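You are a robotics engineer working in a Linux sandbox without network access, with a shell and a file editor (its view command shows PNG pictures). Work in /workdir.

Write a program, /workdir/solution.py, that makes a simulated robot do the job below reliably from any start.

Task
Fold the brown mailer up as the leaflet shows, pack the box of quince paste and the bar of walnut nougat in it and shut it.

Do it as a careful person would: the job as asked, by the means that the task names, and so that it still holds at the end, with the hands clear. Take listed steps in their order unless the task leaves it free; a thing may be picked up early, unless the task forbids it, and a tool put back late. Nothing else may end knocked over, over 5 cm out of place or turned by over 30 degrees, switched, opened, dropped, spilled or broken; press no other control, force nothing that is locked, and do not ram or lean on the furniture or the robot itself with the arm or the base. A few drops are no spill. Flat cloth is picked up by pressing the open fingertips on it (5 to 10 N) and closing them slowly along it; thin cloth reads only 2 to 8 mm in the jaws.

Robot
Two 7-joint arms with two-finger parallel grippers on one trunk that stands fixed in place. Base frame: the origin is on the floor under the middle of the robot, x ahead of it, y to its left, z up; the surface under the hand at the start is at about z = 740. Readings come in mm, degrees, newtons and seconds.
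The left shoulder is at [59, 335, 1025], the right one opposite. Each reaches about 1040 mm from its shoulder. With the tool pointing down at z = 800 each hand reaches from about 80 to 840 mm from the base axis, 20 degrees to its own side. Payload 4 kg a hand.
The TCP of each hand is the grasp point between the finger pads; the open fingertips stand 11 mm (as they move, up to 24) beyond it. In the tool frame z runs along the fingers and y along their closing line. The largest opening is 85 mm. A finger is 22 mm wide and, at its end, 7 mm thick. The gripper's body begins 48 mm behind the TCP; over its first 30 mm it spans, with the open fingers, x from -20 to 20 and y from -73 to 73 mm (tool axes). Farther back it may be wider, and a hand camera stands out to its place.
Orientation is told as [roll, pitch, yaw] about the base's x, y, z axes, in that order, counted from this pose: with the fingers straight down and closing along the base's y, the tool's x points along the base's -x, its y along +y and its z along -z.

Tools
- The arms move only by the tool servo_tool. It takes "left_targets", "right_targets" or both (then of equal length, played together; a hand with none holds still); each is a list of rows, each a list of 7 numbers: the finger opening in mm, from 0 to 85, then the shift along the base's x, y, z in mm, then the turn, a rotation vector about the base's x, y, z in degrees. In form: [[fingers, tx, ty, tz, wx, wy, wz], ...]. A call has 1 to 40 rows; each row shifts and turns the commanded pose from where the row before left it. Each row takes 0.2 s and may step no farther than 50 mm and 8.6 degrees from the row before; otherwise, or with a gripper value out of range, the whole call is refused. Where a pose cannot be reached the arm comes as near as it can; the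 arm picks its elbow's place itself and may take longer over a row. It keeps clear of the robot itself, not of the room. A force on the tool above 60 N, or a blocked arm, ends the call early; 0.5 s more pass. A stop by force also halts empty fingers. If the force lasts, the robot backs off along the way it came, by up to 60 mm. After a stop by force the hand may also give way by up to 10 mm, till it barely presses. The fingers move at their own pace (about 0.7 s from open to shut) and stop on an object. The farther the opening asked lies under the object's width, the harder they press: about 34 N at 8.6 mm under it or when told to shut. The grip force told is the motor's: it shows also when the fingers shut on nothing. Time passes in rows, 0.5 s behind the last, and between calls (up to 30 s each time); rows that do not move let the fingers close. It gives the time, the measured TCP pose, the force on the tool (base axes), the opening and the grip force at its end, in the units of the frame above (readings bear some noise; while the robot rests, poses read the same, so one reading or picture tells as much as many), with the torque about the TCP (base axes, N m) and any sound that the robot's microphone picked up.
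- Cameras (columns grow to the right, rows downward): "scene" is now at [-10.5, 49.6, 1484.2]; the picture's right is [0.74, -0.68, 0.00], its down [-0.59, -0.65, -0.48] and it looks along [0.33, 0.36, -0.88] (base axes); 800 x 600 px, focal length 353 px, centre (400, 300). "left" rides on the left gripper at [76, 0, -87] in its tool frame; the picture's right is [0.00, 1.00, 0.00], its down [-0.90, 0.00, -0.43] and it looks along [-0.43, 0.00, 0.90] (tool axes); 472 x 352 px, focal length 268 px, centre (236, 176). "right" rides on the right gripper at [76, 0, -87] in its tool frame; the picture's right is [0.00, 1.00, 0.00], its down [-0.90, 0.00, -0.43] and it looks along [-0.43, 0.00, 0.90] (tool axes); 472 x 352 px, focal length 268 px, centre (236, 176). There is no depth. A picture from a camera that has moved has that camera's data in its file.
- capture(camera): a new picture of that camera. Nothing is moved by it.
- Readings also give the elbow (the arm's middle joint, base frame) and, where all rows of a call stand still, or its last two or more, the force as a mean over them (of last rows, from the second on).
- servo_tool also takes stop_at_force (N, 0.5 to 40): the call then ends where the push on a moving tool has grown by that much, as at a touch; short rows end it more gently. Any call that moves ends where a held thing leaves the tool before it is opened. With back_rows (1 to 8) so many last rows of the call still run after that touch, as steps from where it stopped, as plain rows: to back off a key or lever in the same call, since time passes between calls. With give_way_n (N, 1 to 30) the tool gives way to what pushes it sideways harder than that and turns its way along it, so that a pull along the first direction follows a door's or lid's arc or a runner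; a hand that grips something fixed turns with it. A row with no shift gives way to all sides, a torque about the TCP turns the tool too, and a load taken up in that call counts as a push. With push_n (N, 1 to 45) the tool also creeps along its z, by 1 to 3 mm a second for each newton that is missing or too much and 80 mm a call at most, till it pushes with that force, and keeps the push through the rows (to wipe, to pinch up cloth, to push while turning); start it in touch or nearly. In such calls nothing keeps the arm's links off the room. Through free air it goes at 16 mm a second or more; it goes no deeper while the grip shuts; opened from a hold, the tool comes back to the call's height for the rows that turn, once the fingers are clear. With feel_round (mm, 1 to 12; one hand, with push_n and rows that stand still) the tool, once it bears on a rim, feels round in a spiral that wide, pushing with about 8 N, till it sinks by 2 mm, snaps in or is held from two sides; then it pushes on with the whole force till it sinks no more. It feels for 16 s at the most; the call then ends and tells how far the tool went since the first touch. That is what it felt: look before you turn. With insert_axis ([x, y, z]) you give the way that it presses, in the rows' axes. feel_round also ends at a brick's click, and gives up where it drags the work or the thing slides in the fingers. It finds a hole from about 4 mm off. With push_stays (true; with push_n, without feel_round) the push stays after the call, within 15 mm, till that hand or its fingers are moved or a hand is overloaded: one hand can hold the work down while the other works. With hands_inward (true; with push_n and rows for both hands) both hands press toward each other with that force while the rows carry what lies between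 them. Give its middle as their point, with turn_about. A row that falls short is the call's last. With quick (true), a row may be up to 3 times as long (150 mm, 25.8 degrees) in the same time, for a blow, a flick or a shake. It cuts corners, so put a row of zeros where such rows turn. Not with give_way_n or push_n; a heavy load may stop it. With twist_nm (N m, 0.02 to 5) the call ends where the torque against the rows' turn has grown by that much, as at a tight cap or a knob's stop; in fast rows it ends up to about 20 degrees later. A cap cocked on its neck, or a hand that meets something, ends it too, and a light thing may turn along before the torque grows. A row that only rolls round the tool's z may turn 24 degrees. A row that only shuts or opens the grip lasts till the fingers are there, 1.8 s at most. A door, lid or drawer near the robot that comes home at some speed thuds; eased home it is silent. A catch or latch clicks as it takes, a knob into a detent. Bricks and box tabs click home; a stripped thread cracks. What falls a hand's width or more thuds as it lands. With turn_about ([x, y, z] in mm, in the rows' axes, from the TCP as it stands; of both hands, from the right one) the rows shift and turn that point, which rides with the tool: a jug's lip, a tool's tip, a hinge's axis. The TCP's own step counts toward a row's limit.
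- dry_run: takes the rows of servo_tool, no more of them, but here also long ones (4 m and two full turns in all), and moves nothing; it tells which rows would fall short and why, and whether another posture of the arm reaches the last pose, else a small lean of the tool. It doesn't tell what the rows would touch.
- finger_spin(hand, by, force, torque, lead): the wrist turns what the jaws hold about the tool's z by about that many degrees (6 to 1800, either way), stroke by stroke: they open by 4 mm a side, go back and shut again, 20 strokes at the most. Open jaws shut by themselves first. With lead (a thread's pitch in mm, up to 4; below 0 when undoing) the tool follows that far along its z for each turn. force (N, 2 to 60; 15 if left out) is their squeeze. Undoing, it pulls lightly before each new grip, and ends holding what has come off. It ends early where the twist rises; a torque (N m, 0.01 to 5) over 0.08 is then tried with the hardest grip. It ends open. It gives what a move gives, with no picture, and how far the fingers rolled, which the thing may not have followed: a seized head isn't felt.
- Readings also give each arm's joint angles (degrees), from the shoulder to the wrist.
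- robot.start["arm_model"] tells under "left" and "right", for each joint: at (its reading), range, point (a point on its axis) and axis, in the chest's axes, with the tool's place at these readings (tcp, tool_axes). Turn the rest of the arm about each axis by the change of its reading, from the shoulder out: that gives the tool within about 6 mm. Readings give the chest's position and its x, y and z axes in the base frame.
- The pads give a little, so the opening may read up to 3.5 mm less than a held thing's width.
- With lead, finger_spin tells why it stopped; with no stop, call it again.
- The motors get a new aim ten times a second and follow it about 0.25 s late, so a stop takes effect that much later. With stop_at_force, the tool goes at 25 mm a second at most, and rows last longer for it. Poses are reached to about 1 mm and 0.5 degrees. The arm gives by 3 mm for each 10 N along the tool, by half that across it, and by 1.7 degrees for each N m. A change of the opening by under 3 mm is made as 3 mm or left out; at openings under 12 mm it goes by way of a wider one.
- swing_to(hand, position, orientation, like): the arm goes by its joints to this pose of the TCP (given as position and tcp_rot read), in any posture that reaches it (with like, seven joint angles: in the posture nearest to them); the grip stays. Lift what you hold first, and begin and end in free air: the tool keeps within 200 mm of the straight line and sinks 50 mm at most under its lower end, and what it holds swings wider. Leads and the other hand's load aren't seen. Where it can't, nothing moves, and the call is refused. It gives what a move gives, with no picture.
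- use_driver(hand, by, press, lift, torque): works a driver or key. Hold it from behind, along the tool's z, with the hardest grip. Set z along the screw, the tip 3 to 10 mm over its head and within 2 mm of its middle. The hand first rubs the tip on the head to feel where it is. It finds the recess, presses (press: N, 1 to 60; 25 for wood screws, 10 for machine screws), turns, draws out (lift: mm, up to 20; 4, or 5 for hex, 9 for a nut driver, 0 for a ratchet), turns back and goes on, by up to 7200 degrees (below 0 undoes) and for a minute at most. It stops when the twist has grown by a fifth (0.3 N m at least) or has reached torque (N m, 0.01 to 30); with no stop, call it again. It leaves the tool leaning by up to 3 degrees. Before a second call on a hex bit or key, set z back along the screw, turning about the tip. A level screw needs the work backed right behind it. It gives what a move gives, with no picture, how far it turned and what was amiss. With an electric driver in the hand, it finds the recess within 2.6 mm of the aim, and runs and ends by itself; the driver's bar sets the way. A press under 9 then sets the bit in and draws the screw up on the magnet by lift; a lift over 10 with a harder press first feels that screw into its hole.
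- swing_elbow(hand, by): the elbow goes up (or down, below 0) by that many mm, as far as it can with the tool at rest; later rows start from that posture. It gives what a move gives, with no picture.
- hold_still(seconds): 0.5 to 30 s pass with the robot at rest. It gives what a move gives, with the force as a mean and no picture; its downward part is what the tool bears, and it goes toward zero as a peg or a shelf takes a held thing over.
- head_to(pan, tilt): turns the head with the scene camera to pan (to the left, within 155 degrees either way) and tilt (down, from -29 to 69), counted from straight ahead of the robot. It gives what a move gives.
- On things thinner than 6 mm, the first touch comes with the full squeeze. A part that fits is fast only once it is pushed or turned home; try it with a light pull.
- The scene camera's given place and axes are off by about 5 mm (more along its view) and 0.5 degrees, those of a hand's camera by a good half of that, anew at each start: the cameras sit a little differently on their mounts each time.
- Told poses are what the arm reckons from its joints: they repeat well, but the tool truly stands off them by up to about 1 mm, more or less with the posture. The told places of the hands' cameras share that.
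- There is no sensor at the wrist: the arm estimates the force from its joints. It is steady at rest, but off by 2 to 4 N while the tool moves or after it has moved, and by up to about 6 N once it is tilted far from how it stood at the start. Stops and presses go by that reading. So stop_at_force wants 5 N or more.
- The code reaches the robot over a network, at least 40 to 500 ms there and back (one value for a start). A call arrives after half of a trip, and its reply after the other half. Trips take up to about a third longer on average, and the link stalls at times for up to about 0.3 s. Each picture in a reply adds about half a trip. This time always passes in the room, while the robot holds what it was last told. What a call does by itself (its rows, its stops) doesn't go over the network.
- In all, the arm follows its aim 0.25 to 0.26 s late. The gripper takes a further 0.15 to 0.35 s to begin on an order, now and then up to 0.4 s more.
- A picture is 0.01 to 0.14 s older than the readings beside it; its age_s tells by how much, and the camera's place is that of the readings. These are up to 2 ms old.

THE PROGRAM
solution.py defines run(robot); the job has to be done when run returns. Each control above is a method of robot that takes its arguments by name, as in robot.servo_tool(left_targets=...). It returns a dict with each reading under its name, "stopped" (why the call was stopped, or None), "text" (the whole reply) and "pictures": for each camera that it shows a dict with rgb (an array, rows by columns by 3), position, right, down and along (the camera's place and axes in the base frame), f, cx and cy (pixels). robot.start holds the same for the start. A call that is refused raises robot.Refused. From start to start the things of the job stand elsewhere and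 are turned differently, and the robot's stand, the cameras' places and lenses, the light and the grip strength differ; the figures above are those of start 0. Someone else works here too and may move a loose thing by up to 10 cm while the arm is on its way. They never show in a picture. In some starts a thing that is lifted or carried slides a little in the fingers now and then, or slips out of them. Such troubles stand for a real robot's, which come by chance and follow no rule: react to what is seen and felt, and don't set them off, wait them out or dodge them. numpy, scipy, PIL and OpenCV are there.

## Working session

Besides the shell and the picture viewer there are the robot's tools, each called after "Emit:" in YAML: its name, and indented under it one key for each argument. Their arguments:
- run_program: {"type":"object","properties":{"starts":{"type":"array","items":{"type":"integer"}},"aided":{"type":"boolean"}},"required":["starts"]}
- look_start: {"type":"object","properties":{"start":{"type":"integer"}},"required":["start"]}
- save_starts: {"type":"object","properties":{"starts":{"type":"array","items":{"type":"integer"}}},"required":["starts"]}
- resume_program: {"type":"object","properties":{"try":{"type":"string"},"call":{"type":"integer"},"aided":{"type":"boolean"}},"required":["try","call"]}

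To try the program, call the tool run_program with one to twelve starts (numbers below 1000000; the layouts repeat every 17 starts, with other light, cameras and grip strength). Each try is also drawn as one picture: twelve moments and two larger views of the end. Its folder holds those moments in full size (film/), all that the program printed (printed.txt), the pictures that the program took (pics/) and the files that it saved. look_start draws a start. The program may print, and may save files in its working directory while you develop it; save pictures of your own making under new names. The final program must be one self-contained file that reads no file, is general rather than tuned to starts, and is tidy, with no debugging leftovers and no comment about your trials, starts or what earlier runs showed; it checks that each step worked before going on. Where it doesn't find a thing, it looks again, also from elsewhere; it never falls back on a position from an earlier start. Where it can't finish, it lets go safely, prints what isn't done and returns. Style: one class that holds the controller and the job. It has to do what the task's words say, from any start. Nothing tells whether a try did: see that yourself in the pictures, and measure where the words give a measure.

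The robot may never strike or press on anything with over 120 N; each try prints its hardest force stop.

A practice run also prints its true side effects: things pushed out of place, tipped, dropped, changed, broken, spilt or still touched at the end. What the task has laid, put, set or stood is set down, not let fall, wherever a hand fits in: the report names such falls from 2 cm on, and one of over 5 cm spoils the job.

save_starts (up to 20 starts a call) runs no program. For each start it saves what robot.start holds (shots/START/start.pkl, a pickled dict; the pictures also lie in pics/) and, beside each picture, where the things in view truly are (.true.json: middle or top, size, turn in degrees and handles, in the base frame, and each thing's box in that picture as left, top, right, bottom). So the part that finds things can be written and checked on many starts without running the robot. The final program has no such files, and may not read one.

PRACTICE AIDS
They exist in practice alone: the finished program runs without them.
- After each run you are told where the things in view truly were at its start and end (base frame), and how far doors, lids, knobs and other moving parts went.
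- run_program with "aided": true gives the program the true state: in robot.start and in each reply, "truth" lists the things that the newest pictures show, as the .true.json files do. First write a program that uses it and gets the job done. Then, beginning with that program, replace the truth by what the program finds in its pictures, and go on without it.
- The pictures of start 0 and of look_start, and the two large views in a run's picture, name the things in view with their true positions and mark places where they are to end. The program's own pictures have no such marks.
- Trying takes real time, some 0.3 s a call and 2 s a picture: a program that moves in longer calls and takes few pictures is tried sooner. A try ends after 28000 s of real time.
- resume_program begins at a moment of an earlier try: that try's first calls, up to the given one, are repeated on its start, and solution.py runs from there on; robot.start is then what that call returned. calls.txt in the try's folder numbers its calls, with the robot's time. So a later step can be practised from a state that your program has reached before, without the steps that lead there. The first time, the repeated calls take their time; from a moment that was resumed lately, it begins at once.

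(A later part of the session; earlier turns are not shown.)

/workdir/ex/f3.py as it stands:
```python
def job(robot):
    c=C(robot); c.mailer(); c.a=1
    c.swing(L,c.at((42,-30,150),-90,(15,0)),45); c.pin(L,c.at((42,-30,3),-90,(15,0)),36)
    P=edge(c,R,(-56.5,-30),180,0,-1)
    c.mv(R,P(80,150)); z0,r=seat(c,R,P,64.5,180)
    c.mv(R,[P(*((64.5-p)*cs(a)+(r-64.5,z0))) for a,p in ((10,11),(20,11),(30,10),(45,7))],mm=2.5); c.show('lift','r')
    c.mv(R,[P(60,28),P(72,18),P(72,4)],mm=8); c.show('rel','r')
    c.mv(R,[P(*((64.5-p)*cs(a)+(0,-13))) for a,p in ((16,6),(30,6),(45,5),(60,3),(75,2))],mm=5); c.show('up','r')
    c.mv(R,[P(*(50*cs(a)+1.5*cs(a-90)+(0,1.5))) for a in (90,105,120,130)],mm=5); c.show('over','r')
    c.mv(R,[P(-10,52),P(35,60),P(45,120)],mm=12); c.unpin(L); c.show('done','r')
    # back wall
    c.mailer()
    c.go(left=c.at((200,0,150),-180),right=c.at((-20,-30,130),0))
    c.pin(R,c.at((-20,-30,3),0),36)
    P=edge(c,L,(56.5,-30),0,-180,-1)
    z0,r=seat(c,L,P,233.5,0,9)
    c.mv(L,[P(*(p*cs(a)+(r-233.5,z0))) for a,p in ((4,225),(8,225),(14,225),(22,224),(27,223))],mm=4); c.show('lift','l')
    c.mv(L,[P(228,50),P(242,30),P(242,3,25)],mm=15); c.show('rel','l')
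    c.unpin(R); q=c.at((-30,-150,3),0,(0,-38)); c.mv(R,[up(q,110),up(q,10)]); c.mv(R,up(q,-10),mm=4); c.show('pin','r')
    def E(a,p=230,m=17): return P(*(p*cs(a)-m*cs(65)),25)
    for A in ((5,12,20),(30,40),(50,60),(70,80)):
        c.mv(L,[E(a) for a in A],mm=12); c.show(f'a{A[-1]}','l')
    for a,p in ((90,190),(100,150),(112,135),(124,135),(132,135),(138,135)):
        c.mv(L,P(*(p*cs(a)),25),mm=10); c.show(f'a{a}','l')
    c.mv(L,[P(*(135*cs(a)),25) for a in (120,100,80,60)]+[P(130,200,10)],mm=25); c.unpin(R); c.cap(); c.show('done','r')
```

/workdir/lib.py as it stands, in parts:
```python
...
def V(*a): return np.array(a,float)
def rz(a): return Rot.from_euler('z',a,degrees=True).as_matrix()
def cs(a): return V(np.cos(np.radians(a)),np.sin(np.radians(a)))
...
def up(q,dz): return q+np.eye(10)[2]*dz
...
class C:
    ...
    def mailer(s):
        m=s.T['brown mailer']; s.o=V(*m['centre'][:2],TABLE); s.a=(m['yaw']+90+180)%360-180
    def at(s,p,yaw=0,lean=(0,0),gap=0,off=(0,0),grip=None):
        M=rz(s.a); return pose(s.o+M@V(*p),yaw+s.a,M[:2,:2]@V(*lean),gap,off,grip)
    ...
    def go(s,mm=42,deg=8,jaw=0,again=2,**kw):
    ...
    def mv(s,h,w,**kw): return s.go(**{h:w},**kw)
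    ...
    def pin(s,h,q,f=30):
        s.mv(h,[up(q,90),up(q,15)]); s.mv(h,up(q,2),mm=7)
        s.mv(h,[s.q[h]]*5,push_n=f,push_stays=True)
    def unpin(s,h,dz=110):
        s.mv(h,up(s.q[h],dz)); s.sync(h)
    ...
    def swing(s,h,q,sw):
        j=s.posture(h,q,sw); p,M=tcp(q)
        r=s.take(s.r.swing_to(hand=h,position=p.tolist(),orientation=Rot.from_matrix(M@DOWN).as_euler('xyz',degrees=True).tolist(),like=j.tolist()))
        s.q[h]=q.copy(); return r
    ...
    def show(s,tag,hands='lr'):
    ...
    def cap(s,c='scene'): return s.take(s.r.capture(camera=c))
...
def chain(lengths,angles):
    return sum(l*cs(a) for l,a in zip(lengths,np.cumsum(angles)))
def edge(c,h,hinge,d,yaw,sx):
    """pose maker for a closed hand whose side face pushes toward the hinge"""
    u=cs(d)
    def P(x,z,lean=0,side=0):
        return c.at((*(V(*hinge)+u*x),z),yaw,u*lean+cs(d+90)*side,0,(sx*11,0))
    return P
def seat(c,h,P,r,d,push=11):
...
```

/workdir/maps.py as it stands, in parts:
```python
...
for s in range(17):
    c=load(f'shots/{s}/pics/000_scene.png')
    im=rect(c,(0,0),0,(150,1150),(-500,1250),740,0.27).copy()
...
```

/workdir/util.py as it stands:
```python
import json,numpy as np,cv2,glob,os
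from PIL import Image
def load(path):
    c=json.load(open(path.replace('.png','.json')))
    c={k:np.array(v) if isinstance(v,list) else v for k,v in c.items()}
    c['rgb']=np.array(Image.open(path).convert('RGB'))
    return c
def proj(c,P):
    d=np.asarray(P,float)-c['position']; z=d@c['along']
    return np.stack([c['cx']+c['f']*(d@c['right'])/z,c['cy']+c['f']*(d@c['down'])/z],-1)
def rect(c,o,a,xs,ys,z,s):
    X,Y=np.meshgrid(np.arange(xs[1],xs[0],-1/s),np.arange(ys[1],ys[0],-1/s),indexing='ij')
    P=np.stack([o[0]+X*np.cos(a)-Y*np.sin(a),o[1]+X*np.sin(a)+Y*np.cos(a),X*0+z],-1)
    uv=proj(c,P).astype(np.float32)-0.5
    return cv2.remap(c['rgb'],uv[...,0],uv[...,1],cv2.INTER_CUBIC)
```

View /workdir/pics/a.png

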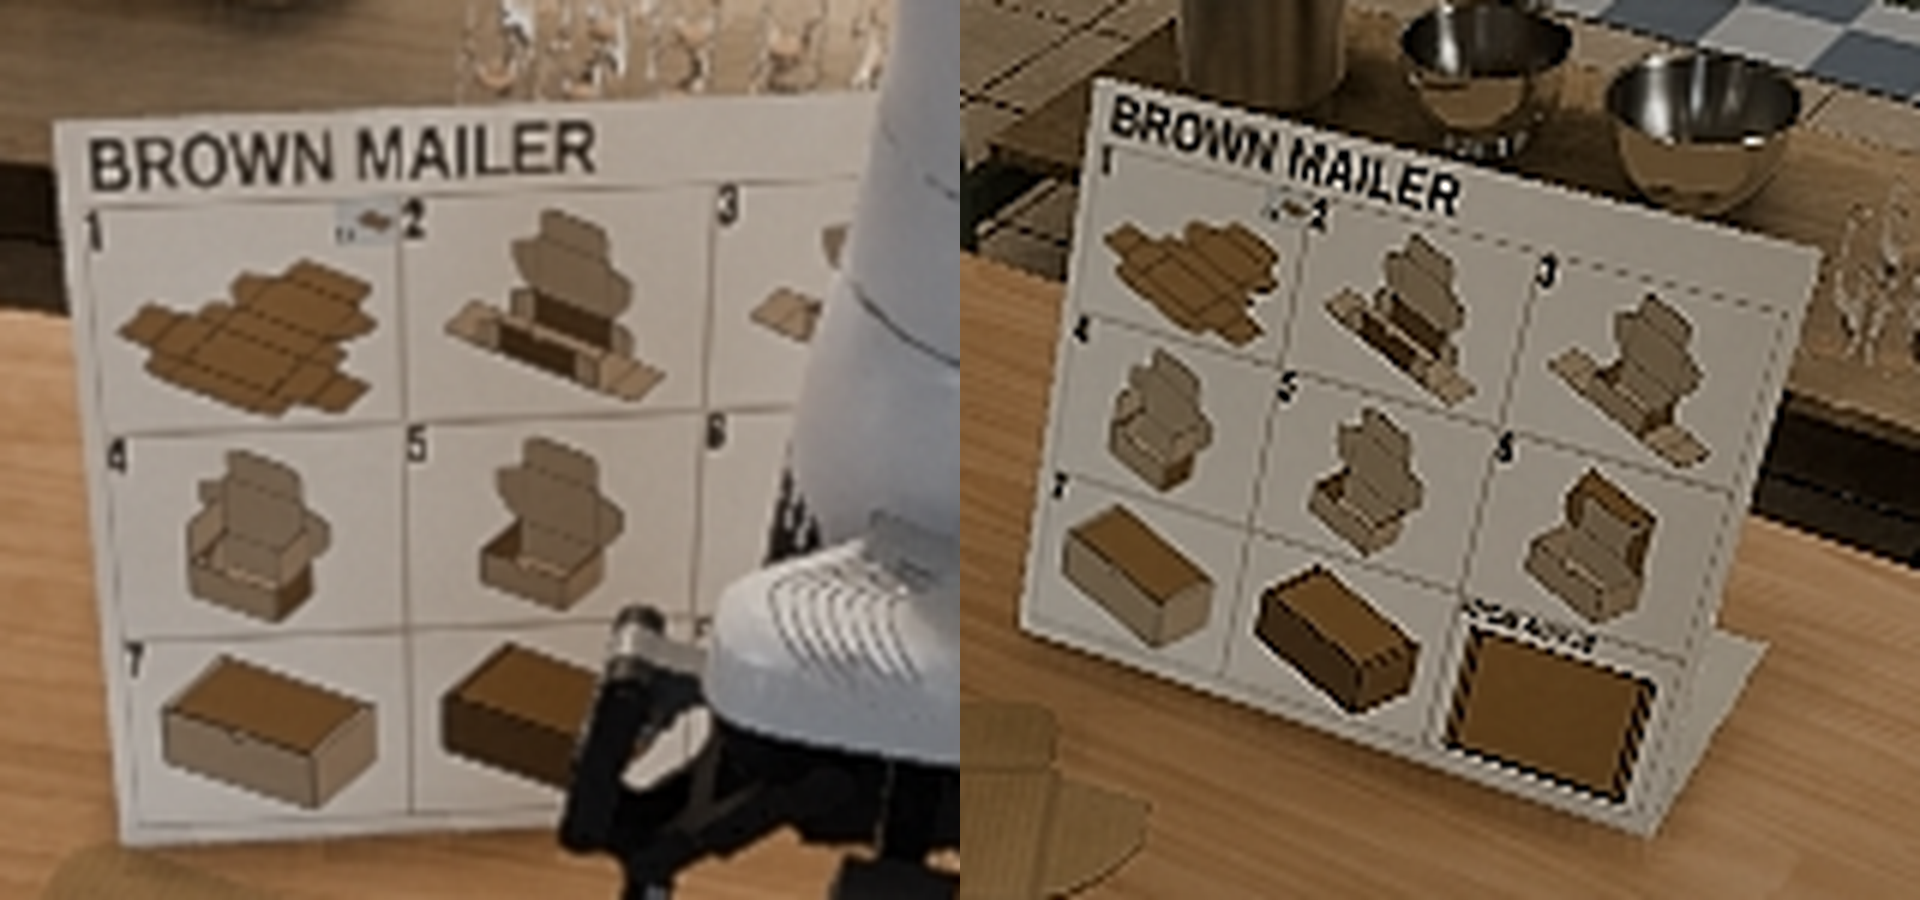

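```bash
cd /workdir && cat > ex/g1.py <<'EOF'
def front(c):
    c.swing(L,c.at((42,-30,150),-90,(15,0)),45); c.pin(L,c.at((42,-30,3),-90,(15,0)),36)
    P=edge(c,R,(-56.5,-30),180,0,-1)
    c.mv(R,P(80,150)); z0,r=seat(c,R,P,64.5,180)
    c.mv(R,[P(*((64.5-p)*cs(a)+(r-64.5,z0))) for a,p in ((10,11),(20,11),(30,10),(45,7))],mm=2.5); c.show('lift','r')
    c.mv(R,[P(60,28),P(72,18),P(72,4)],mm=8)
    c.mv(R,[P(*((64.5-p)*cs(a)+(0,-13))) for a,p in ((16,6),(30,6),(45,5),(60,3),(75,2))],mm=5)
    c.mv(R,[P(*(50*cs(a)+1.5*cs(a-90)+(0,1.5))) for a in (90,105,120,130,138)],mm=5); c.show('over','r')
    c.mv(R,[P(-10,52),P(35,60),P(45,120)],mm=12); c.unpin(L); c.show('done','r')
def back(c):
    c.go(left=c.at((200,0,150),-180),right=c.at((-20,-30,130),0))
    c.pin(R,c.at((-20,-30,3),0),36)
    P=edge(c,L,(56.5,-30),0,-180,-1)
    z0,r=seat(c,L,P,233.5,0,9)
    c.mv(L,[P(*(p*cs(a)+(r-233.5,z0))) for a,p in ((4,225),(8,225),(14,225),(22,224),(28,222))],mm=4); c.show('lift','l')
    c.mv(L,[P(228,50),P(240,30),P(240,3)],mm=15); c.show('rel','l')
    def E(a,p,m=17): return P(*(p*cs(a)-(0,m)))
    for A in (((5,228),(12,228),(20,228)),((30,229),(40,229)),((50,229),(60,229))):
        c.mv(L,[E(*a) for a in A],mm=8); c.show(f'a{A[-1]}','l')
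    c.unpin(R); q=c.at((-30,-150,3),0,(0,-38)); c.mv(R,[up(q,110),up(q,10)]); c.mv(R,up(q,-10),mm=4); c.show('pin','r')
    for A in (((70,229),(80,229)),((90,225),(102,215))):
        c.mv(L,[E(*a) for a in A],mm=12); c.show(f'a{A[-1]}','l')
    for a,p in ((108,150),(112,120),(124,120),(132,120),(138,120)):
        c.mv(L,P(*(p*cs(a))),mm=10); c.show(f'a{a}','l')
    c.mv(L,[P(*(p*cs(a))) for a,p in ((120,120),(105,150),(95,200),(80,215),(60,230))],mm=25); c.unpin(R); c.cap(); c.show('done','r')
def job(robot):
    c=C(robot); c.mailer(); c.a=1
    front(c); c.mailer(); back(c)
EOF
./mk g1
```

```text
(no output)
```

Emit:
resume_program:
  try: "019_start0"
  call: 60
  aided: true

```text
start 0: the program ran to its end; ended at 186 s after 39 calls; force stops 0; side effects: gift tray was pushed out of place; picture: runs/028_start0/film.png
truly, at the start (base frame, mm): brown mailer middle [446.0, 617.0, 741.0], turned -103.0 degrees; box of quince paste middle [530.0, 228.0, 753.0], turned 169.0 degrees; brown mailer inside top [450.0, 616.0, 743.0], turned -103.0 degrees; bar of walnut nougat middle [407.0, 239.0, 753.0], turned 180.0 degrees; brown mailer back wall middle [533.0, 596.0, 741.0], turned to -0.0 degrees (shut 90.0, open 0.0); brown mailer right back ear middle [505.0, 485.0, 741.0], turned to 0.0 degrees (shut 90.0, open 0.0); brown mailer right outer wall middle [417.0, 494.0, 741.0], turned to -0.0 degrees (shut 90.0, open 0.0); brown mailer lid middle [618.0, 577.0, 741.0], turned to -0.0 degrees (shut 90.0, open 0.0); brown mailer right wall top middle [409.0, 459.0, 741.0], turned to 0.0 degrees (shut 90.0, open 0.0); brown mailer right lid wing middle [594.0, 473.0, 741.0], turned to 0.0 degrees (shut 90.0, open 0.0); brown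 mailer front wall middle [360.0, 637.0, 741.0], turned to 0.0 degrees (shut 90.0, open 0.0); brown mailer left back ear middle [558.0, 709.0, 741.0], turned to 0.0 degrees (shut 90.0, open 0.0); brown mailer right front ear middle [335.0, 525.0, 741.0], turned to -0.0 degrees (shut 90.0, open 0.0); brown mailer right inner wall middle [401.0, 425.0, 741.0], turned to 0.0 degrees (shut 90.0, open 0.0); brown mailer left outer wall middle [475.0, 739.0, 741.0], turned to -0.0 degrees (shut 90.0, open 0.0); brown mailer left lid wing middle [642.0, 680.0, 741.0], turned to 0.0 degrees (shut 90.0, open 0.0)
truly, at the end (base frame, mm): brown mailer middle [315.0, 249.0, 750.0], turned -89.0 degrees; box of quince paste middle [780.0, 204.0, 753.0], turned -96.0 degrees; brown mailer inside top [319.0, 249.0, 751.0], turned -89.0 degrees; bar of walnut nougat middle [780.0, 80.0, 753.0], turned -85.0 degrees; brown mailer right wall top middle [317.0, 87.0, 750.0], turned to -0.3 degrees (shut 90.0, open 0.0); brown mailer right inner wall middle [317.0, 52.0, 750.0], turned to 0.3 degrees (shut 90.0, open 0.0); brown mailer right outer wall middle [316.0, 123.0, 750.0], turned to 0.0 degrees (shut 90.0, open 0.0); brown mailer right back ear middle [403.0, 135.0, 742.0], turned to -0.0 degrees (shut 90.0, open 0.0); brown mailer right front ear middle [252.0, 133.0, 788.0], turned to -0.9 degrees (shut 90.0, open 0.0); brown mailer right lid wing middle [490.0, 145.0, 755.0], turned to -0.0 degrees (shut 90.0, open 0.0); brown mailer tuck flap middle [570.0, 252.0, 775.0], turned to 1.2 degrees (shut 90.0, open 0.0); brown mailer back wall middle [403.0, 250.0, 742.0], turned to 8.1 degrees (shut 90.0, open 0.0); brown mailer front wall middle [251.0, 248.0, 789.0],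 turned to 67.2 degrees (shut 90.0, open 0.0); brown mailer lid middle [489.0, 251.0, 755.0], turned to 13.8 degrees (shut 90.0, open 0.0); brown mailer left lid wing middle [488.0, 357.0, 755.0], turned to -0.0 degrees (shut 90.0, open 0.0); brown mailer left back ear middle [400.0, 365.0, 742.0], turned to -0.0 degrees (shut 90.0, open 0.0)
truly, parts that move: brown mailer back wall turns from 90 (shut) to 0 (open) degrees: -0 at the start, -0 to 29.5 on the way, 8.1 at the end; brown mailer right back ear turns from 90 (shut) to 0 (open) degrees: 0 at the start, 0 to 0.1 on the way, -0 at the end; brown mailer right outer wall turns from 90 (shut) to 0 (open) degrees: -0 at the start, -0 to 0.1 on the way, 0 at the end; brown mailer lid turns from 90 (shut) to 0 (open) degrees: -0 at the start, -0 to 38.8 on the way, 13.8 at the end; brown mailer right wall top turns from 90 (shut) to 0 (open) degrees: 0 at the start, -0.3 to 0 on the way, -0.3 at the end; brown mailer right lid wing turns from 90 (shut) to 0 (open) degrees: 0 at the start, 0 to 0 on the way, -0 at the end; brown mailer front wall turns from 90 (shut) to 0 (open) degrees: 0 at the start, 0 to 134.7 on the way, 67.2 at the end; brown mailer left back ear turns from 90 (shut) to 0 (open) degrees: 0 at the start, 0 to 0.1 on the way, -0 at the end
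[8] seat z0=-0.3 edge=65.2 lag=11.7 | r(-121.7,-29.0,-0.5) F(-15.5,-0.9,6.3) g0.0/23.5 | m[0, 0, 1] y0 t0 
[9] lift | r(-107.2,-29.5,41.2) F(-12.0,1.3,2.8) g0.0/23.8 | m[0, 0, 1] y0 t0 F=40
[12] over | r(-21.8,-30.1,38.3) F(-4.5,-1.7,3.8) g0.0/24.0 | m[0, 0, 1] y0 t0 F=135 lfe=-1 rfe=-1
[14] done | r(-101.5,-30.3,119.8) F(-0.3,0.0,-0.9) g0.0/27.3 | m[0, 0, 1] y0 t0 F=68 lfe=-1 rfe=-1
[21] seat z0=0.1 edge=233.2 lag=8.7 | l(289.7,-29.2,1.8) F(18.1,-0.7,1.3) g0.0/24.4 | m[-1, 2, 1] y0 t0 F=68 lfe=-1 L=0 rfe=-1
[22] lift | l(255.2,-28.6,106.8) F(5.5,1.9,1.8) g0.0/24.4 | m[-1, 2, 1] y0 t0 B=4 F=68 lfe=-1 L=29 rfe=-1 T=10
[23] rel | l(297.2,-30.2,3.4) F(0.2,0.8,0.5) g0.0/26.2 | m[-1, 2, 1] y0 t0 F=68 lfe=-1 L=9 rfe=-1 T=1
[24] a(20, 228) | l(271.4,-29.7,60.5) F(1.3,0.2,-0.5) g0.0/23.8 | m[-1, 2, 1] y0 t0 B=6 F=68 lfe=-1 L=20 rfe=-1 T=2
[25] a(40, 229) | l(232.6,-30.3,130.2) F(2.4,2.1,-0.1) g0.0/23.9 | m[-1, 2, 1] y0 t0 B=17 F=68 lfe=-1 L=29 rfe=-1 T=4
[26] a(60, 229) | l(171.7,-29.7,180.7) F(2.0,1.3,-0.2) g0.0/23.9 | m[-1, 2, 1] y0 t0 B=30 F=68 lfe=-1 L=39 rfe=-1 T=5
[29] pin | r(-29.4,-150.0,4.7) F(-2.4,-6.8,24.3) g0.0/27.4 | m[-73, 5, 2] y-1 t0 B=8 F=67 L=14 rfe=-1 T=1
[30] a(80, 229) | l(97.1,-29.3,207.0) F(0.0,0.5,0.4) g0.0/26.1 | m[-73, 5, 2] y-1 t0 B=8 F=67 L=14 rfe=-1 T=1
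[31] a(102, 215) | l(12.8,-30.0,192.2) F(1.0,0.5,-0.3) g0.0/26.5 | m[-73, 5, 2] y-1 t0 B=8 F=67 L=14 rfe=-1 T=1
[32] a108 | l(11.2,-30.4,141.6) F(-1.3,0.9,0.8) g0.0/26.7 | m[-73, 5, 2] y-1 t0 B=8 F=67 L=14 rfe=-1 T=1
[33] a112 | l(12.6,-29.4,110.3) F(1.3,0.3,1.0) g0.0/26.0 | m[-73, 5, 2] y-1 t0 B=8 F=67 L=14 rfe=-1 T=1
[34] a124 | l(-10.1,-29.7,99.3) F(0.6,0.3,0.8) g0.0/26.2 | m[-73, 5, 2] y-1 t0 B=8 F=67 L=14 rfe=-1 T=1
[35] a132 | l(-22.3,-30.0,88.9) F(0.5,0.6,0.3) g0.0/26.4 | m[-73, 5, 2] y-1 t0 B=8 F=67 L=14 rfe=-1 T=1
[36] a138 | l(-31.7,-29.8,79.8) F(1.9,0.9,-0.2) g0.0/26.1 | m[-73, 5, 2] y-1 t0 B=8 F=67 L=14 rfe=-1
[39] done | r(-29.9,-150.4,103.4) F(-1.7,0.1,-0.6) g0.0/27.2 | m[-74, 4, 9] y0 t8 B=8 F=67 L=14 rfe=-1 T=1
```

```bash
cd /workdir && python3 - <<'EOF'
s=open('ex/g1.py').read()
i=s.index('def back(c)')
s=s[:i]+'''def back(c):
    c.go(left=c.at((200,0,150),-180),right=c.at((-30,-30,130),0))
    c.pin(R,c.at((-32,-30,3),0),36)
    P=edge(c,L,(56.5,-25),0,-180,-1)
    z0,r=seat(c,L,P,233.5,0,9)
    c.mv(L,[P(*(p*cs(a)+(r-233.5,z0))) for a,p in ((4,225),(8,225),(14,225),(22,224),(28,222))],mm=4); c.show('lift','l')
    c.mv(L,[P(228,50),P(240,30),P(240,3)],mm=15)
    def E(a,p,lean,m=17): return P(*(p*cs(a)-m*cs(90-lean)),lean)
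    c.mv(L,[E(*a) for a in ((5,228,0),(12,228,0),(20,228,0),(30,229,0),(40,229,8),(50,229,16),(60,227,25))],mm=10); c.show('up','l')
    c.mv(L,P(85,100,28),mm=12); c.show('slide','l')
    c.mv(L,P(58,22,28),mm=12); c.show('slide','l')
    for A in((40,60),(80,100),(115,128),(138,)):
        c.mv(L,[P(*(50*cs(a)+1.5*cs(a-90)+(0,1.5)),28) for a in A],mm=6); c.show(f'a{A[-1]}','l')
    c.mv(L,[P(0,50,28),P(45,50,28),P(110,70,15),P(130,200,0)],mm=20); c.unpin(R); c.cap(); c.show('done','r')
def job(robot):
    c=C(robot); c.mailer(); c.a=1
    back(c)
'''
open('ex/g1.py','w').write(s)
EOF
./mk g1; sed -n 72,77p runs/028*/calls.txt
```

```text
72 125.4 s servo_tool
73 129.6 s servo_tool
74 131.1 s servo_tool
75 135.0 s servo_tool
76 136.4 s servo_tool
77 137.6 s servo_tool
```

Emit:
resume_program:
  try: "028_start0"
  call: 74
  aided: true

```text
start 0: the program ran to its end; ended at 178 s after 19 calls; force stops 0; side effects: gift tray was pushed out of place; picture: runs/029_start0/film.png
truly, at the start (base frame, mm): brown mailer middle [446.0, 617.0, 741.0], turned -103.0 degrees; box of quince paste middle [530.0, 228.0, 753.0], turned 169.0 degrees; brown mailer inside top [450.0, 616.0, 743.0], turned -103.0 degrees; bar of walnut nougat middle [407.0, 239.0, 753.0], turned 180.0 degrees; brown mailer back wall middle [533.0, 596.0, 741.0], turned to -0.0 degrees (shut 90.0, open 0.0); brown mailer right back ear middle [505.0, 485.0, 741.0], turned to 0.0 degrees (shut 90.0, open 0.0); brown mailer right outer wall middle [417.0, 494.0, 741.0], turned to -0.0 degrees (shut 90.0, open 0.0); brown mailer lid middle [618.0, 577.0, 741.0], turned to -0.0 degrees (shut 90.0, open 0.0); brown mailer right wall top middle [409.0, 459.0, 741.0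], turned to 0.0 degrees (shut 90.0, open 0.0); brown mailer right lid wing middle [594.0, 473.0, 741.0], turned to 0.0 degrees (shut 90.0, open 0.0); brown mailer front wall middle [360.0, 637.0, 741.0], turned to 0.0 degrees (shut 90.0, open 0.0); brown mailer left back ear middle [558.0, 709.0, 741.0], turned to 0.0 degrees (shut 90.0, open 0.0); brown mailer right front ear middle [335.0, 525.0, 741.0], turned to -0.0 degrees (shut 90.0, open 0.0); brown mailer right inner wall middle [401.0, 425.0, 741.0], turned to 0.0 degrees (shut 90.0, open 0.0); brown mailer left outer wall middle [475.0, 739.0, 741.0], turned to -0.0 degrees (shut 90.0, open 0.0); brown mailer left lid wing middle [642.0, 680.0, 741.0], turned to 0.0 degrees (shut 90.0, open 0.0)
truly, at the end (base frame, mm): brown mailer middle [346.0, 256.0, 741.0], turned -91.0 degrees; box of quince paste middle [780.0, 204.0, 753.0], turned -96.0 degrees; brown mailer inside top [350.0, 256.0, 743.0], turned -91.0 degrees; bar of walnut nougat middle [780.0, 80.0, 753.0], turned -85.0 degrees; brown mailer tuck flap middle [511.0, 253.0, 886.0], turned to -19.7 degrees (shut 90.0, open 0.0); brown mailer front wall middle [277.0, 257.0, 771.0], turned to 66.8 degrees (shut 90.0, open 0.0); brown mailer back wall middle [434.0, 254.0, 749.0], turned to 12.8 degrees (shut 90.0, open 0.0); brown mailer lid middle [480.0, 254.0, 809.0], turned to 62.2 degrees (shut 90.0, open 0.0); brown mailer right front ear middle [275.0, 142.0, 770.0], turned to -0.8 degrees (shut 90.0, open 0.0); brown mailer right outer wall middle [344.0, 130.0, 742.0], turned to 0.2 degrees (shut 90.0, open 0.0); brown mailer right lid wing middle [478.0, 148.0, 809.0], turned to 0.0 degrees (shut 90.0, open 0.0); brown mailer right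 back ear middle [431.0, 140.0, 748.0], turned to 0.1 degrees (shut 90.0, open 0.0); brown mailer right wall top middle [343.0, 94.0, 742.0], turned to -0.0 degrees (shut 90.0, open 0.0); brown mailer right inner wall middle [343.0, 59.0, 742.0], turned to -0.0 degrees (shut 90.0, open 0.0); brown mailer left front ear middle [279.0, 372.0, 770.0], turned to -0.9 degrees (shut 90.0, open 0.0); brown mailer left lid wing middle [482.0, 360.0, 809.0], turned to 0.0 degrees (shut 90.0, open 0.0)
truly, parts that move: brown mailer back wall turns from 90 (shut) to 0 (open) degrees: -0 at the start, -0 to 38.9 on the way, 12.8 at the end; brown mailer right back ear turns from 90 (shut) to 0 (open) degrees: 0 at the start, 0 to 0.1 on the way, 0.1 at the end; brown mailer right outer wall turns from 90 (shut) to 0 (open) degrees: -0 at the start, -0 to 0.5 on the way, 0.2 at the end; brown mailer lid turns from 90 (shut) to 0 (open) degrees: -0 at the start, -0 to 122.8 on the way, 62.2 at the end; brown mailer right wall top turns from 90 (shut) to 0 (open) degrees: 0 at the start, 0 to 0 on the way, -0 at the end; brown mailer right lid wing turns from 90 (shut) to 0 (open) degrees: 0 at the start, 0 to 0 on the way, 0 at the end; brown mailer front wall turns from 90 (shut) to 0 (open) degrees: 0 at the start, 0 to 134.7 on the way, 66.8 at the end; brown mailer left back ear turns from 90 (shut) to 0 (open) degrees: 0 at the start, 0 to 0.1 on the way, 0.1 at the end
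[7] seat z0=-0.1 edge=232.3 lag=7.8 | l(288.8,-23.5,0.0) F(15.0,0.4,0.1) g0.0/24.0 | m[-2, 2, 1] y0 t0 F=68 lfe=-1 rfe=-1
[8] lift | l(255.4,-23.3,106.0) F(5.7,1.8,2.4) g0.0/23.7 | m[-2, 3, 1] y0 t0 B=5 F=68 lfe=-1 L=28 rfe=-1 T=9
[10] up | l(163.2,-24.7,181.5) F(2.8,0.6,-0.9) g0.0/26.9 | m[-2, 3, 1] y0 t0 B=29 F=68 lfe=-1 L=41 rfe=-1 T=5
[11] slide | l(141.4,-23.7,99.7) F(1.6,0.9,-0.6) g0.0/24.1 | m[-2, 3, 1] y0 t0 B=16 F=68 lfe=-1 L=58 rfe=-1 T=1
[12] slide | l(116.1,-24.3,25.3) F(5.8,0.3,6.5) g0.0/24.1 | m[-2, 3, 1] y0 t0 F=68 lfe=-1 L=102 rfe=-1 T=1
[13] a60 | l(95.5,-23.2,50.2) F(25.2,0.1,7.5) g0.0/23.9 | m[-3, 4, 1] y0 t0 B=28 F=68 lfe=-1 L=103 rfe=-1 T=-11
[14] a100 | l(69.9,-21.5,62.7) F(38.1,5.9,19.6) g0.0/23.7 | m[-17, 6, 1] y-1 t0 B=39 F=68 lfe=-1 L=96 rfe=-1 T=-42
[15] a128 | l(55.2,-18.5,49.1) F(40.1,1.4,15.4) g0.0/24.4 | m[-39, 12, 1] y-2 t0 B=19 F=67 lfe=-1 L=113 rfe=-1 T=-43
[16] a138 | l(48.5,-16.5,38.7) F(35.2,2.3,9.2) g0.0/23.1 | m[-49, 12, 1] y-1 t0 B=5 F=67 L=123 rfe=-1 rO=0 T=-40
[19] done | r(-32.3,-30.2,87.1) F(-0.1,-1.8,0.2) g0.0/28.0 | m[-43, 11, 1] y-2 t0 B=13 F=67 lfe=-1 L=62 rfe=-1 T=-20
```

```bash
cd /workdir && python3 - <<'EOF'
from util import *
s=5
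T={t['name']:t for t in json.load(open(f'shots/{s}/pics/000_scene.true.json'))['things']}
m=T['brown mailer']; c=load(f'shots/{s}/pics/000_scene.png')
d=np.array(T['brown mailer lid']['centre'])-m['centre']; a=np.arctan2(d[1],d[0])
im=rect(c,m['centre'],a,(-150,320),(-260,260),743,2)
im=np.clip((im.astype(float)-im.mean((0,1)))*3+128,0,255).astype(np.uint8)
for x in range(-150,321,50): cv2.putText(im,str(x),(0,int((320-x)*2)),0,.4,(255,255,255)); cv2.line(im,(30,(320-x)*2),(45,(320-x)*2),(255,255,255))
for y in range(-250,251,50): cv2.putText(im,str(y),(int((260-y)*2),12),0,.4,(255,255,255)); cv2.line(im,((260-y)*2,15),((260-y)*2,30),(255,255,255))
Image.fromarray(im).save('pics/a.png')
EOF
```

```text
(no output)
```

View /workdir/pics/a.png

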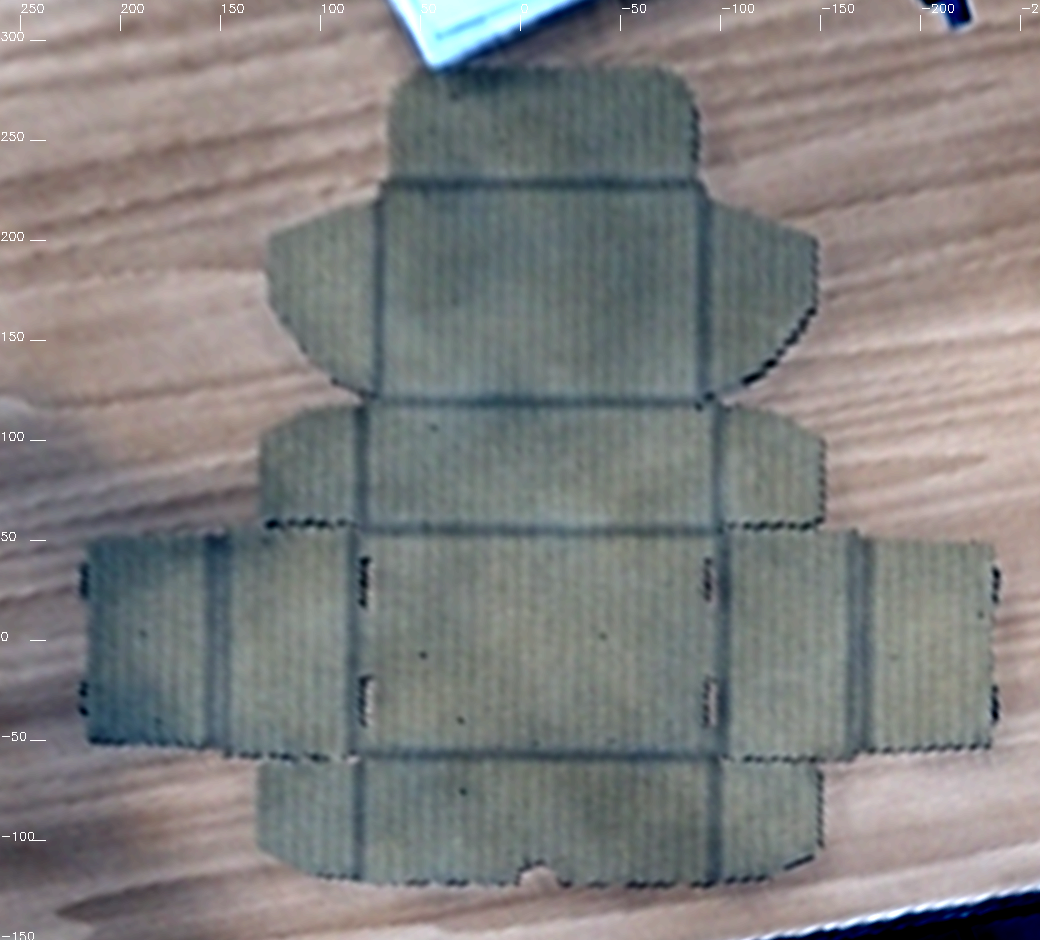

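```bash
cd /workdir && python3 - <<'EOF'
s=open('ex/g1.py').read()
i=s.index('def back(c)')
s=s[:i]+'''def back(c):
    c.go(left=c.at((200,20,150),-180),right=c.at((-30,20,130),0,(-5,-10)))
    c.pin(R,c.at((-34,20,3),0,(-5,-10)),36)
    P=edge(c,L,(56.5,20),0,-180,-1)
    z0,r=seat(c,L,P,233.5,0,9)
    c.mv(L,[P(*(p*cs(a)+(r-233.5,z0))) for a,p in ((4,225),(8,225),(14,225),(22,224),(28,222))],mm=4); c.show('lift','l')
    c.mv(L,[P(228,50),P(240,30),P(240,3)],mm=15)
    def E(a,p,lean=0,m=17): return P(*(p*cs(a)-m*cs(90-lean)),lean)
    c.mv(L,[E(*a) for a in ((5,228),(12,228),(20,228),(30,229),(40,229),(55,228))],mm=10); c.show('up','l')
    c.mv(L,[E(*a) for a in ((40,232),(25,236),(15,245))]+[P(235,130)],mm=25); c.show('rel','l')
    def W(x,z,lean=0,g=70,grip=None): return c.at((56.5+x,110,z),-90,(lean,0),g,(0,g/2),grip)
    c.mv(L,[W(180,130,12),W(175,30,12),W(168,8,12)],mm=30); c.show('wing','l')
    def H(B,l,lean,m=32,**k): return W(*(chain((65,94),(B,l))-m*cs(90-lean)+(0,1.5)),lean,**k)
    c.mv(L,[H(8,14,12),H(18,24,12),H(30,35,8),H(43,45,0)],mm=10); c.show('push','l')
    def G(B,l=None,g=3,grip=0):
        l=90-B if l is None else l
        return W(*(chain((65,62),(B,l))+(1.5,1.5)),90-B-l,g,grip)
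    c.mv(L,G(43,None,3,3),jaw=6); c.mv(L,[G(43)]*3); c.show('grip','l')
    for A in((55,70,85),(100,115),(125,135)):
        c.mv(L,[G(a) for a in A],mm=6); c.show(f'a{A[-1]}','l')
    c.mv(L,[G(a) for a in (120,105)]+[G(90,-10),G(70,-15)],mm=10,deg=4); c.show('back','l')
    c.mv(L,G(70,-15,20,20),jaw=6); c.show('open','l')
    q=G(70,-15,20,20); q[:3]+=rz(c.a)@V(0,60,10); c.mv(L,[q,up(q,100)]); c.unpin(R); c.cap(); c.show('done','r')
def job(robot):
    c=C(robot); c.mailer(); c.a=1
    back(c)
'''
open('ex/g1.py','w').write(s)
EOF
./mk g1
```

```text
(no output)
```

Emit:
resume_program:
  try: "028_start0"
  call: 74
  aided: true

```text
start 0: the program ran to its end; ended at 198 s after 23 calls; force stops 0; side effects: gift tray was pushed out of place; picture: runs/030_start0/film.png
truly, at the start (base frame, mm): brown mailer middle [446.0, 617.0, 741.0], turned -103.0 degrees; box of quince paste middle [530.0, 228.0, 753.0], turned 169.0 degrees; brown mailer inside top [450.0, 616.0, 743.0], turned -103.0 degrees; bar of walnut nougat middle [407.0, 239.0, 753.0], turned 180.0 degrees; brown mailer back wall middle [533.0, 596.0, 741.0], turned to -0.0 degrees (shut 90.0, open 0.0); brown mailer right back ear middle [505.0, 485.0, 741.0], turned to 0.0 degrees (shut 90.0, open 0.0); brown mailer right outer wall middle [417.0, 494.0, 741.0], turned to -0.0 degrees (shut 90.0, open 0.0); brown mailer lid middle [618.0, 577.0, 741.0], turned to -0.0 degrees (shut 90.0, open 0.0); brown mailer right wall top middle [409.0, 459.0, 741.0], turned to 0.0 degrees (shut 90.0, open 0.0); brown mailer right lid wing middle [594.0, 473.0, 741.0], turned to 0.0 degrees (shut 90.0, open 0.0); brown mailer front wall middle [360.0, 637.0, 741.0],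 turned to 0.0 degrees (shut 90.0, open 0.0); brown mailer left back ear middle [558.0, 709.0, 741.0], turned to 0.0 degrees (shut 90.0, open 0.0); brown mailer right front ear middle [335.0, 525.0, 741.0], turned to -0.0 degrees (shut 90.0, open 0.0); brown mailer right inner wall middle [401.0, 425.0, 741.0], turned to 0.0 degrees (shut 90.0, open 0.0); brown mailer left outer wall middle [475.0, 739.0, 741.0], turned to -0.0 degrees (shut 90.0, open 0.0); brown mailer left lid wing middle [642.0, 680.0, 741.0], turned to 0.0 degrees (shut 90.0, open 0.0)
truly, at the end (base frame, mm): brown mailer middle [388.0, 254.0, 741.0], turned -90.0 degrees; brown mailer inside top [392.0, 254.0, 743.0], turned -90.0 degrees; brown mailer front wall middle [320.0, 254.0, 771.0], turned to 67.9 degrees (shut 90.0, open 0.0); brown mailer back wall middle [462.0, 255.0, 769.0], turned to 57.7 degrees (shut 90.0, open 0.0); brown mailer left front ear middle [319.0, 369.0, 770.0], turned to -0.9 degrees (shut 90.0, open 0.0); brown mailer right front ear middle [321.0, 139.0, 770.0], turned to -0.9 degrees (shut 90.0, open 0.0); brown mailer lid middle [513.0, 255.0, 840.0], turned to -5.5 degrees (shut 90.0, open 0.0); brown mailer left lid wing middle [512.0, 361.0, 840.0], turned to 1.3 degrees (shut 90.0, open 0.0); brown mailer left outer wall middle [387.0, 380.0, 742.0], turned to 0.0 degrees (shut 90.0, open 0.0); brown mailer left back ear middle [460.0, 370.0, 768.0], turned to 0.1 degrees (shut 90.0, open 0.0); brown mailer right outer wall middle [389.0, 128.0, 742.0], turned to 0.1 degrees (shut 90.0, open 0.0); brown mailer right back ear middle [462.0, 140.0, 768.0], turned to 0.1 degrees (shut 90.0, open 0.0); brown mailer left wall top middle [387.0, 416.0, 742.0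], turned to -0.0 degrees (shut 90.0, open 0.0); brown mailer right lid wing middle [514.0, 149.0, 840.0], turned to 0.0 degrees (shut 90.0, open 0.0); brown mailer right wall top middle [389.0, 92.0, 742.0], turned to -0.0 degrees (shut 90.0, open 0.0); brown mailer left inner wall middle [387.0, 451.0, 742.0], turned to 0.0 degrees (shut 90.0, open 0.0)
truly, parts that move: brown mailer back wall turns from 90 (shut) to 0 (open) degrees: -0 at the start, -0 to 128 on the way, 57.7 at the end; brown mailer right back ear turns from 90 (shut) to 0 (open) degrees: 0 at the start, 0 to 0.1 on the way, 0.1 at the end; brown mailer right outer wall turns from 90 (shut) to 0 (open) degrees: -0 at the start, -0 to 0.1 on the way, 0.1 at the end; brown mailer lid turns from 90 (shut) to 0 (open) degrees: -0 at the start, -35.9 to 48.8 on the way, -5.5 at the end; brown mailer right wall top turns from 90 (shut) to 0 (open) degrees: 0 at the start, 0 to 0 on the way, -0 at the end; brown mailer right lid wing turns from 90 (shut) to 0 (open) degrees: 0 at the start, 0 to 0 on the way, 0 at the end; brown mailer front wall turns from 90 (shut) to 0 (open) degrees: 0 at the start, 0 to 68.2 on the way, 67.9 at the end; brown mailer left back ear turns from 90 (shut) to 0 (open) degrees: 0 at the start, 0 to 0.1 on the way, 0.1 at the end
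[7] seat z0=-0.0 edge=232.7 lag=8.2 | l(289.2,21.0,1.1) F(15.5,0.4,1.4) g0.0/23.8 | m[-1, 8, 1] y-1 t0 F=68 lfe=-1 rfe=-1
[8] lift | l(254.8,21.4,106.8) F(6.1,2.7,2.2) g0.0/23.8 | m[-2, 8, 1] y-1 t0 B=4 F=68 lfe=-1 L=30 rfe=-1
[10] up | l(188.0,20.3,170.9) F(2.1,0.1,0.2) g0.0/23.9 | m[-1, 8, 1] y-1 t0 B=27 F=68 lfe=-1 L=36 rfe=-1
[11] rel | l(292.5,21.1,130.0) F(0.8,1.5,0.0) g0.0/26.5 | m[-1, 8, 1] y-1 t0 B=8 F=68 lfe=-1 L=14 rfe=-1
[12] wing | l(226.4,111.3,8.2) F(-0.7,1.6,0.0) g70.4/0.0 | m[-1, 8, 1] y-1 t0 B=6 F=68 lfe=-1 L=13 rfe=-1
[13] push | l(109.2,110.7,107.8) F(2.4,0.4,-0.9) g70.7/0.8 | m[-1, 8, 1] y-1 t0 B=40 F=68 lfe=-1 L=49 rfe=-1
[15] grip | l(107.3,110.2,107.9) F(0.8,0.9,0.6) g3.1/6.3 | m[-1, 8, 1] y-1 t0 B=42 F=68 lfe=-1 L=47 rfe=-1
[16] a85 | l(65.5,110.8,128.3) F(4.1,3.0,-2.9) g4.8/8.6 | m[-1, 9, 2] y-1 t0 B=77 F=68 lfe=-1 L=17 rfe=-1
[17] a115 | l(35.5,111.1,127.9) F(3.9,4.7,10.4) g8.5/14.8 | m[-1, 9, 1] y-1 t0 B=96 F=68 lfe=-1 L=5 rfe=-1
[18] a135 | l(15.5,111.0,115.1) F(0.7,3.0,9.5) g3.7/6.8 | m[-1, 9, 1] y-1 t0 B=128 F=68 lfe=-1 L=-36 rfe=-1
[19] back | l(116.8,110.0,112.8) F(-0.2,4.4,-2.5) g3.1/6.5 | m[-1, 9, 1] y-1 t0 B=68 F=68 lfe=-1 L=-12 rfe=-1
[20] open | l(117.6,109.5,113.7) F(1.3,1.3,-0.3) g20.4/0.3 | m[-1, 9, 1] y-1 t0 B=65 F=68 lfe=-1 L=-6 rfe=-1
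[23] done | r(-32.2,24.1,84.3) F(-1.4,0.0,-0.1) g0.0/26.8 | m[-1, 8, 1] y-1 t0 B=58 F=68 lfe=-1 lW=1 L=-6 rfe=-1
```

```bash
cd /workdir && ls runs | tail -3 && tail -3 runs/030*/calls.txt
```

```text
028_start0
029_start0
030_start0
95 195.4 s servo_tool
96 197.5 s servo_tool
97 197.8 s capture
```

View /workdir/runs/030_start0/film.png

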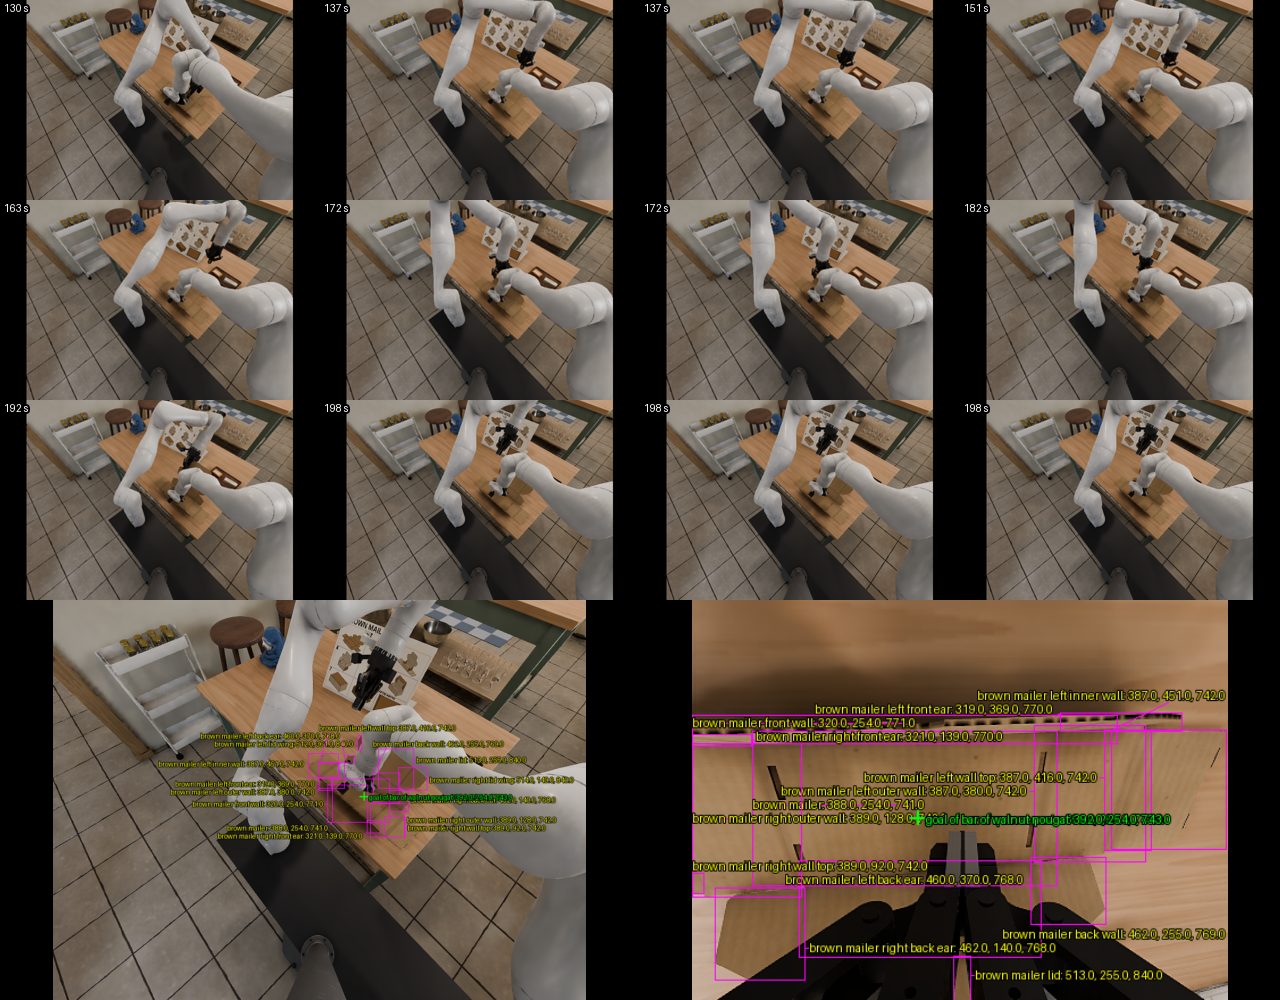

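```bash
cd /workdir && cat >> lib.py <<'EOF'
def pin2(c,h,q,f=32,tag=''):
    c.mv(h,[up(q,100),up(q,12)]); c.mv(h,up(q,4),mm=8); F0=V(*c.last[h+'_force'])
    c.mv(h,up(q,-5),mm=3); F1=c.last[h+'_force']-F0
    w=up(q,-5-(f-F1[2])/2.8); w[:2]+=F1[:2]*f/max(F1[2],8)/1.5*.7
    c.mv(h,w,mm=3); print('pin',np.round(F1,1),np.round(c.last[h+'_force']-F0,1),np.round(w[:3]-q[:3],1))
YAW={L:-360,R:0}; SY={L:1,R:-1}
def ear(c,h,sx,F,top=160,hh=30,r=38,lean=45):
    sy=SY[h]; H=V(sx*56.5,sy*90,1.5); cf,sf=cs(F); u=V(sx*cf,0,sf); n=V(-sx*sf,0,cf); e=V(0,sy,0)
    ty=V(0,sy*cs(lean)[0],-cs(lean)[1])
    def E(a,clear=0,r=r):
        ca,sa=cs(a); m=sa*e-ca*n
        return c.at(H+hh*u+r*(ca*e+sa*n)+m*(1.5+clear+11*abs(m[0])+7*abs(m@ty)),YAW[h],(0,sy*lean))
    q=E(0,18,r+30); c.mv(h,[up(q,90),q,E(0,16)]); 
    c.mv(h,[E(a) for a in (0,20,45,70,90)],mm=8); c.show('ear90',h[0])
    c.mv(h,[E(a) for a in (110,130,145,top)],mm=6); c.show('over',h[0])
    c.mv(h,[E(130,4),E(100,4),E(70,8),E(70,30),up(E(70,45),70)],mm=15); c.show('off',h[0])
EOF
cat > ex/g2.py <<'EOF'
def job(robot):
    c=C(robot); c.mailer(); c.a=0
    c.mv(R,c.at((-25,-15,110),0))
    pin2(c,R,c.at((-25,-15,3),0)); c.show('pin','lrj')
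    c.mv(L,c.at((60,230,200),-90)); c.swing(L,c.at((60,200,160),-360,(0,45)),60); c.show('swung','lj')
    ear(c,L,1,58); ear(c,L,-1,68); c.show('left','lj')
    c.unpin(R); c.cap(); c.mailer()
    c.mv(R,c.at((0,-200,160),0,(0,-45)))
    c.swing(L,c.at((-5,50,160),-90),45); pin2(c,L,c.at((-5,50,3),-90)); c.show('pin','lrj')
    ear(c,R,1,58); ear(c,R,-1,68); c.cap(R); c.cap(); c.show('right','rj')
EOF
./mk g2
```

```text
(no output)
```

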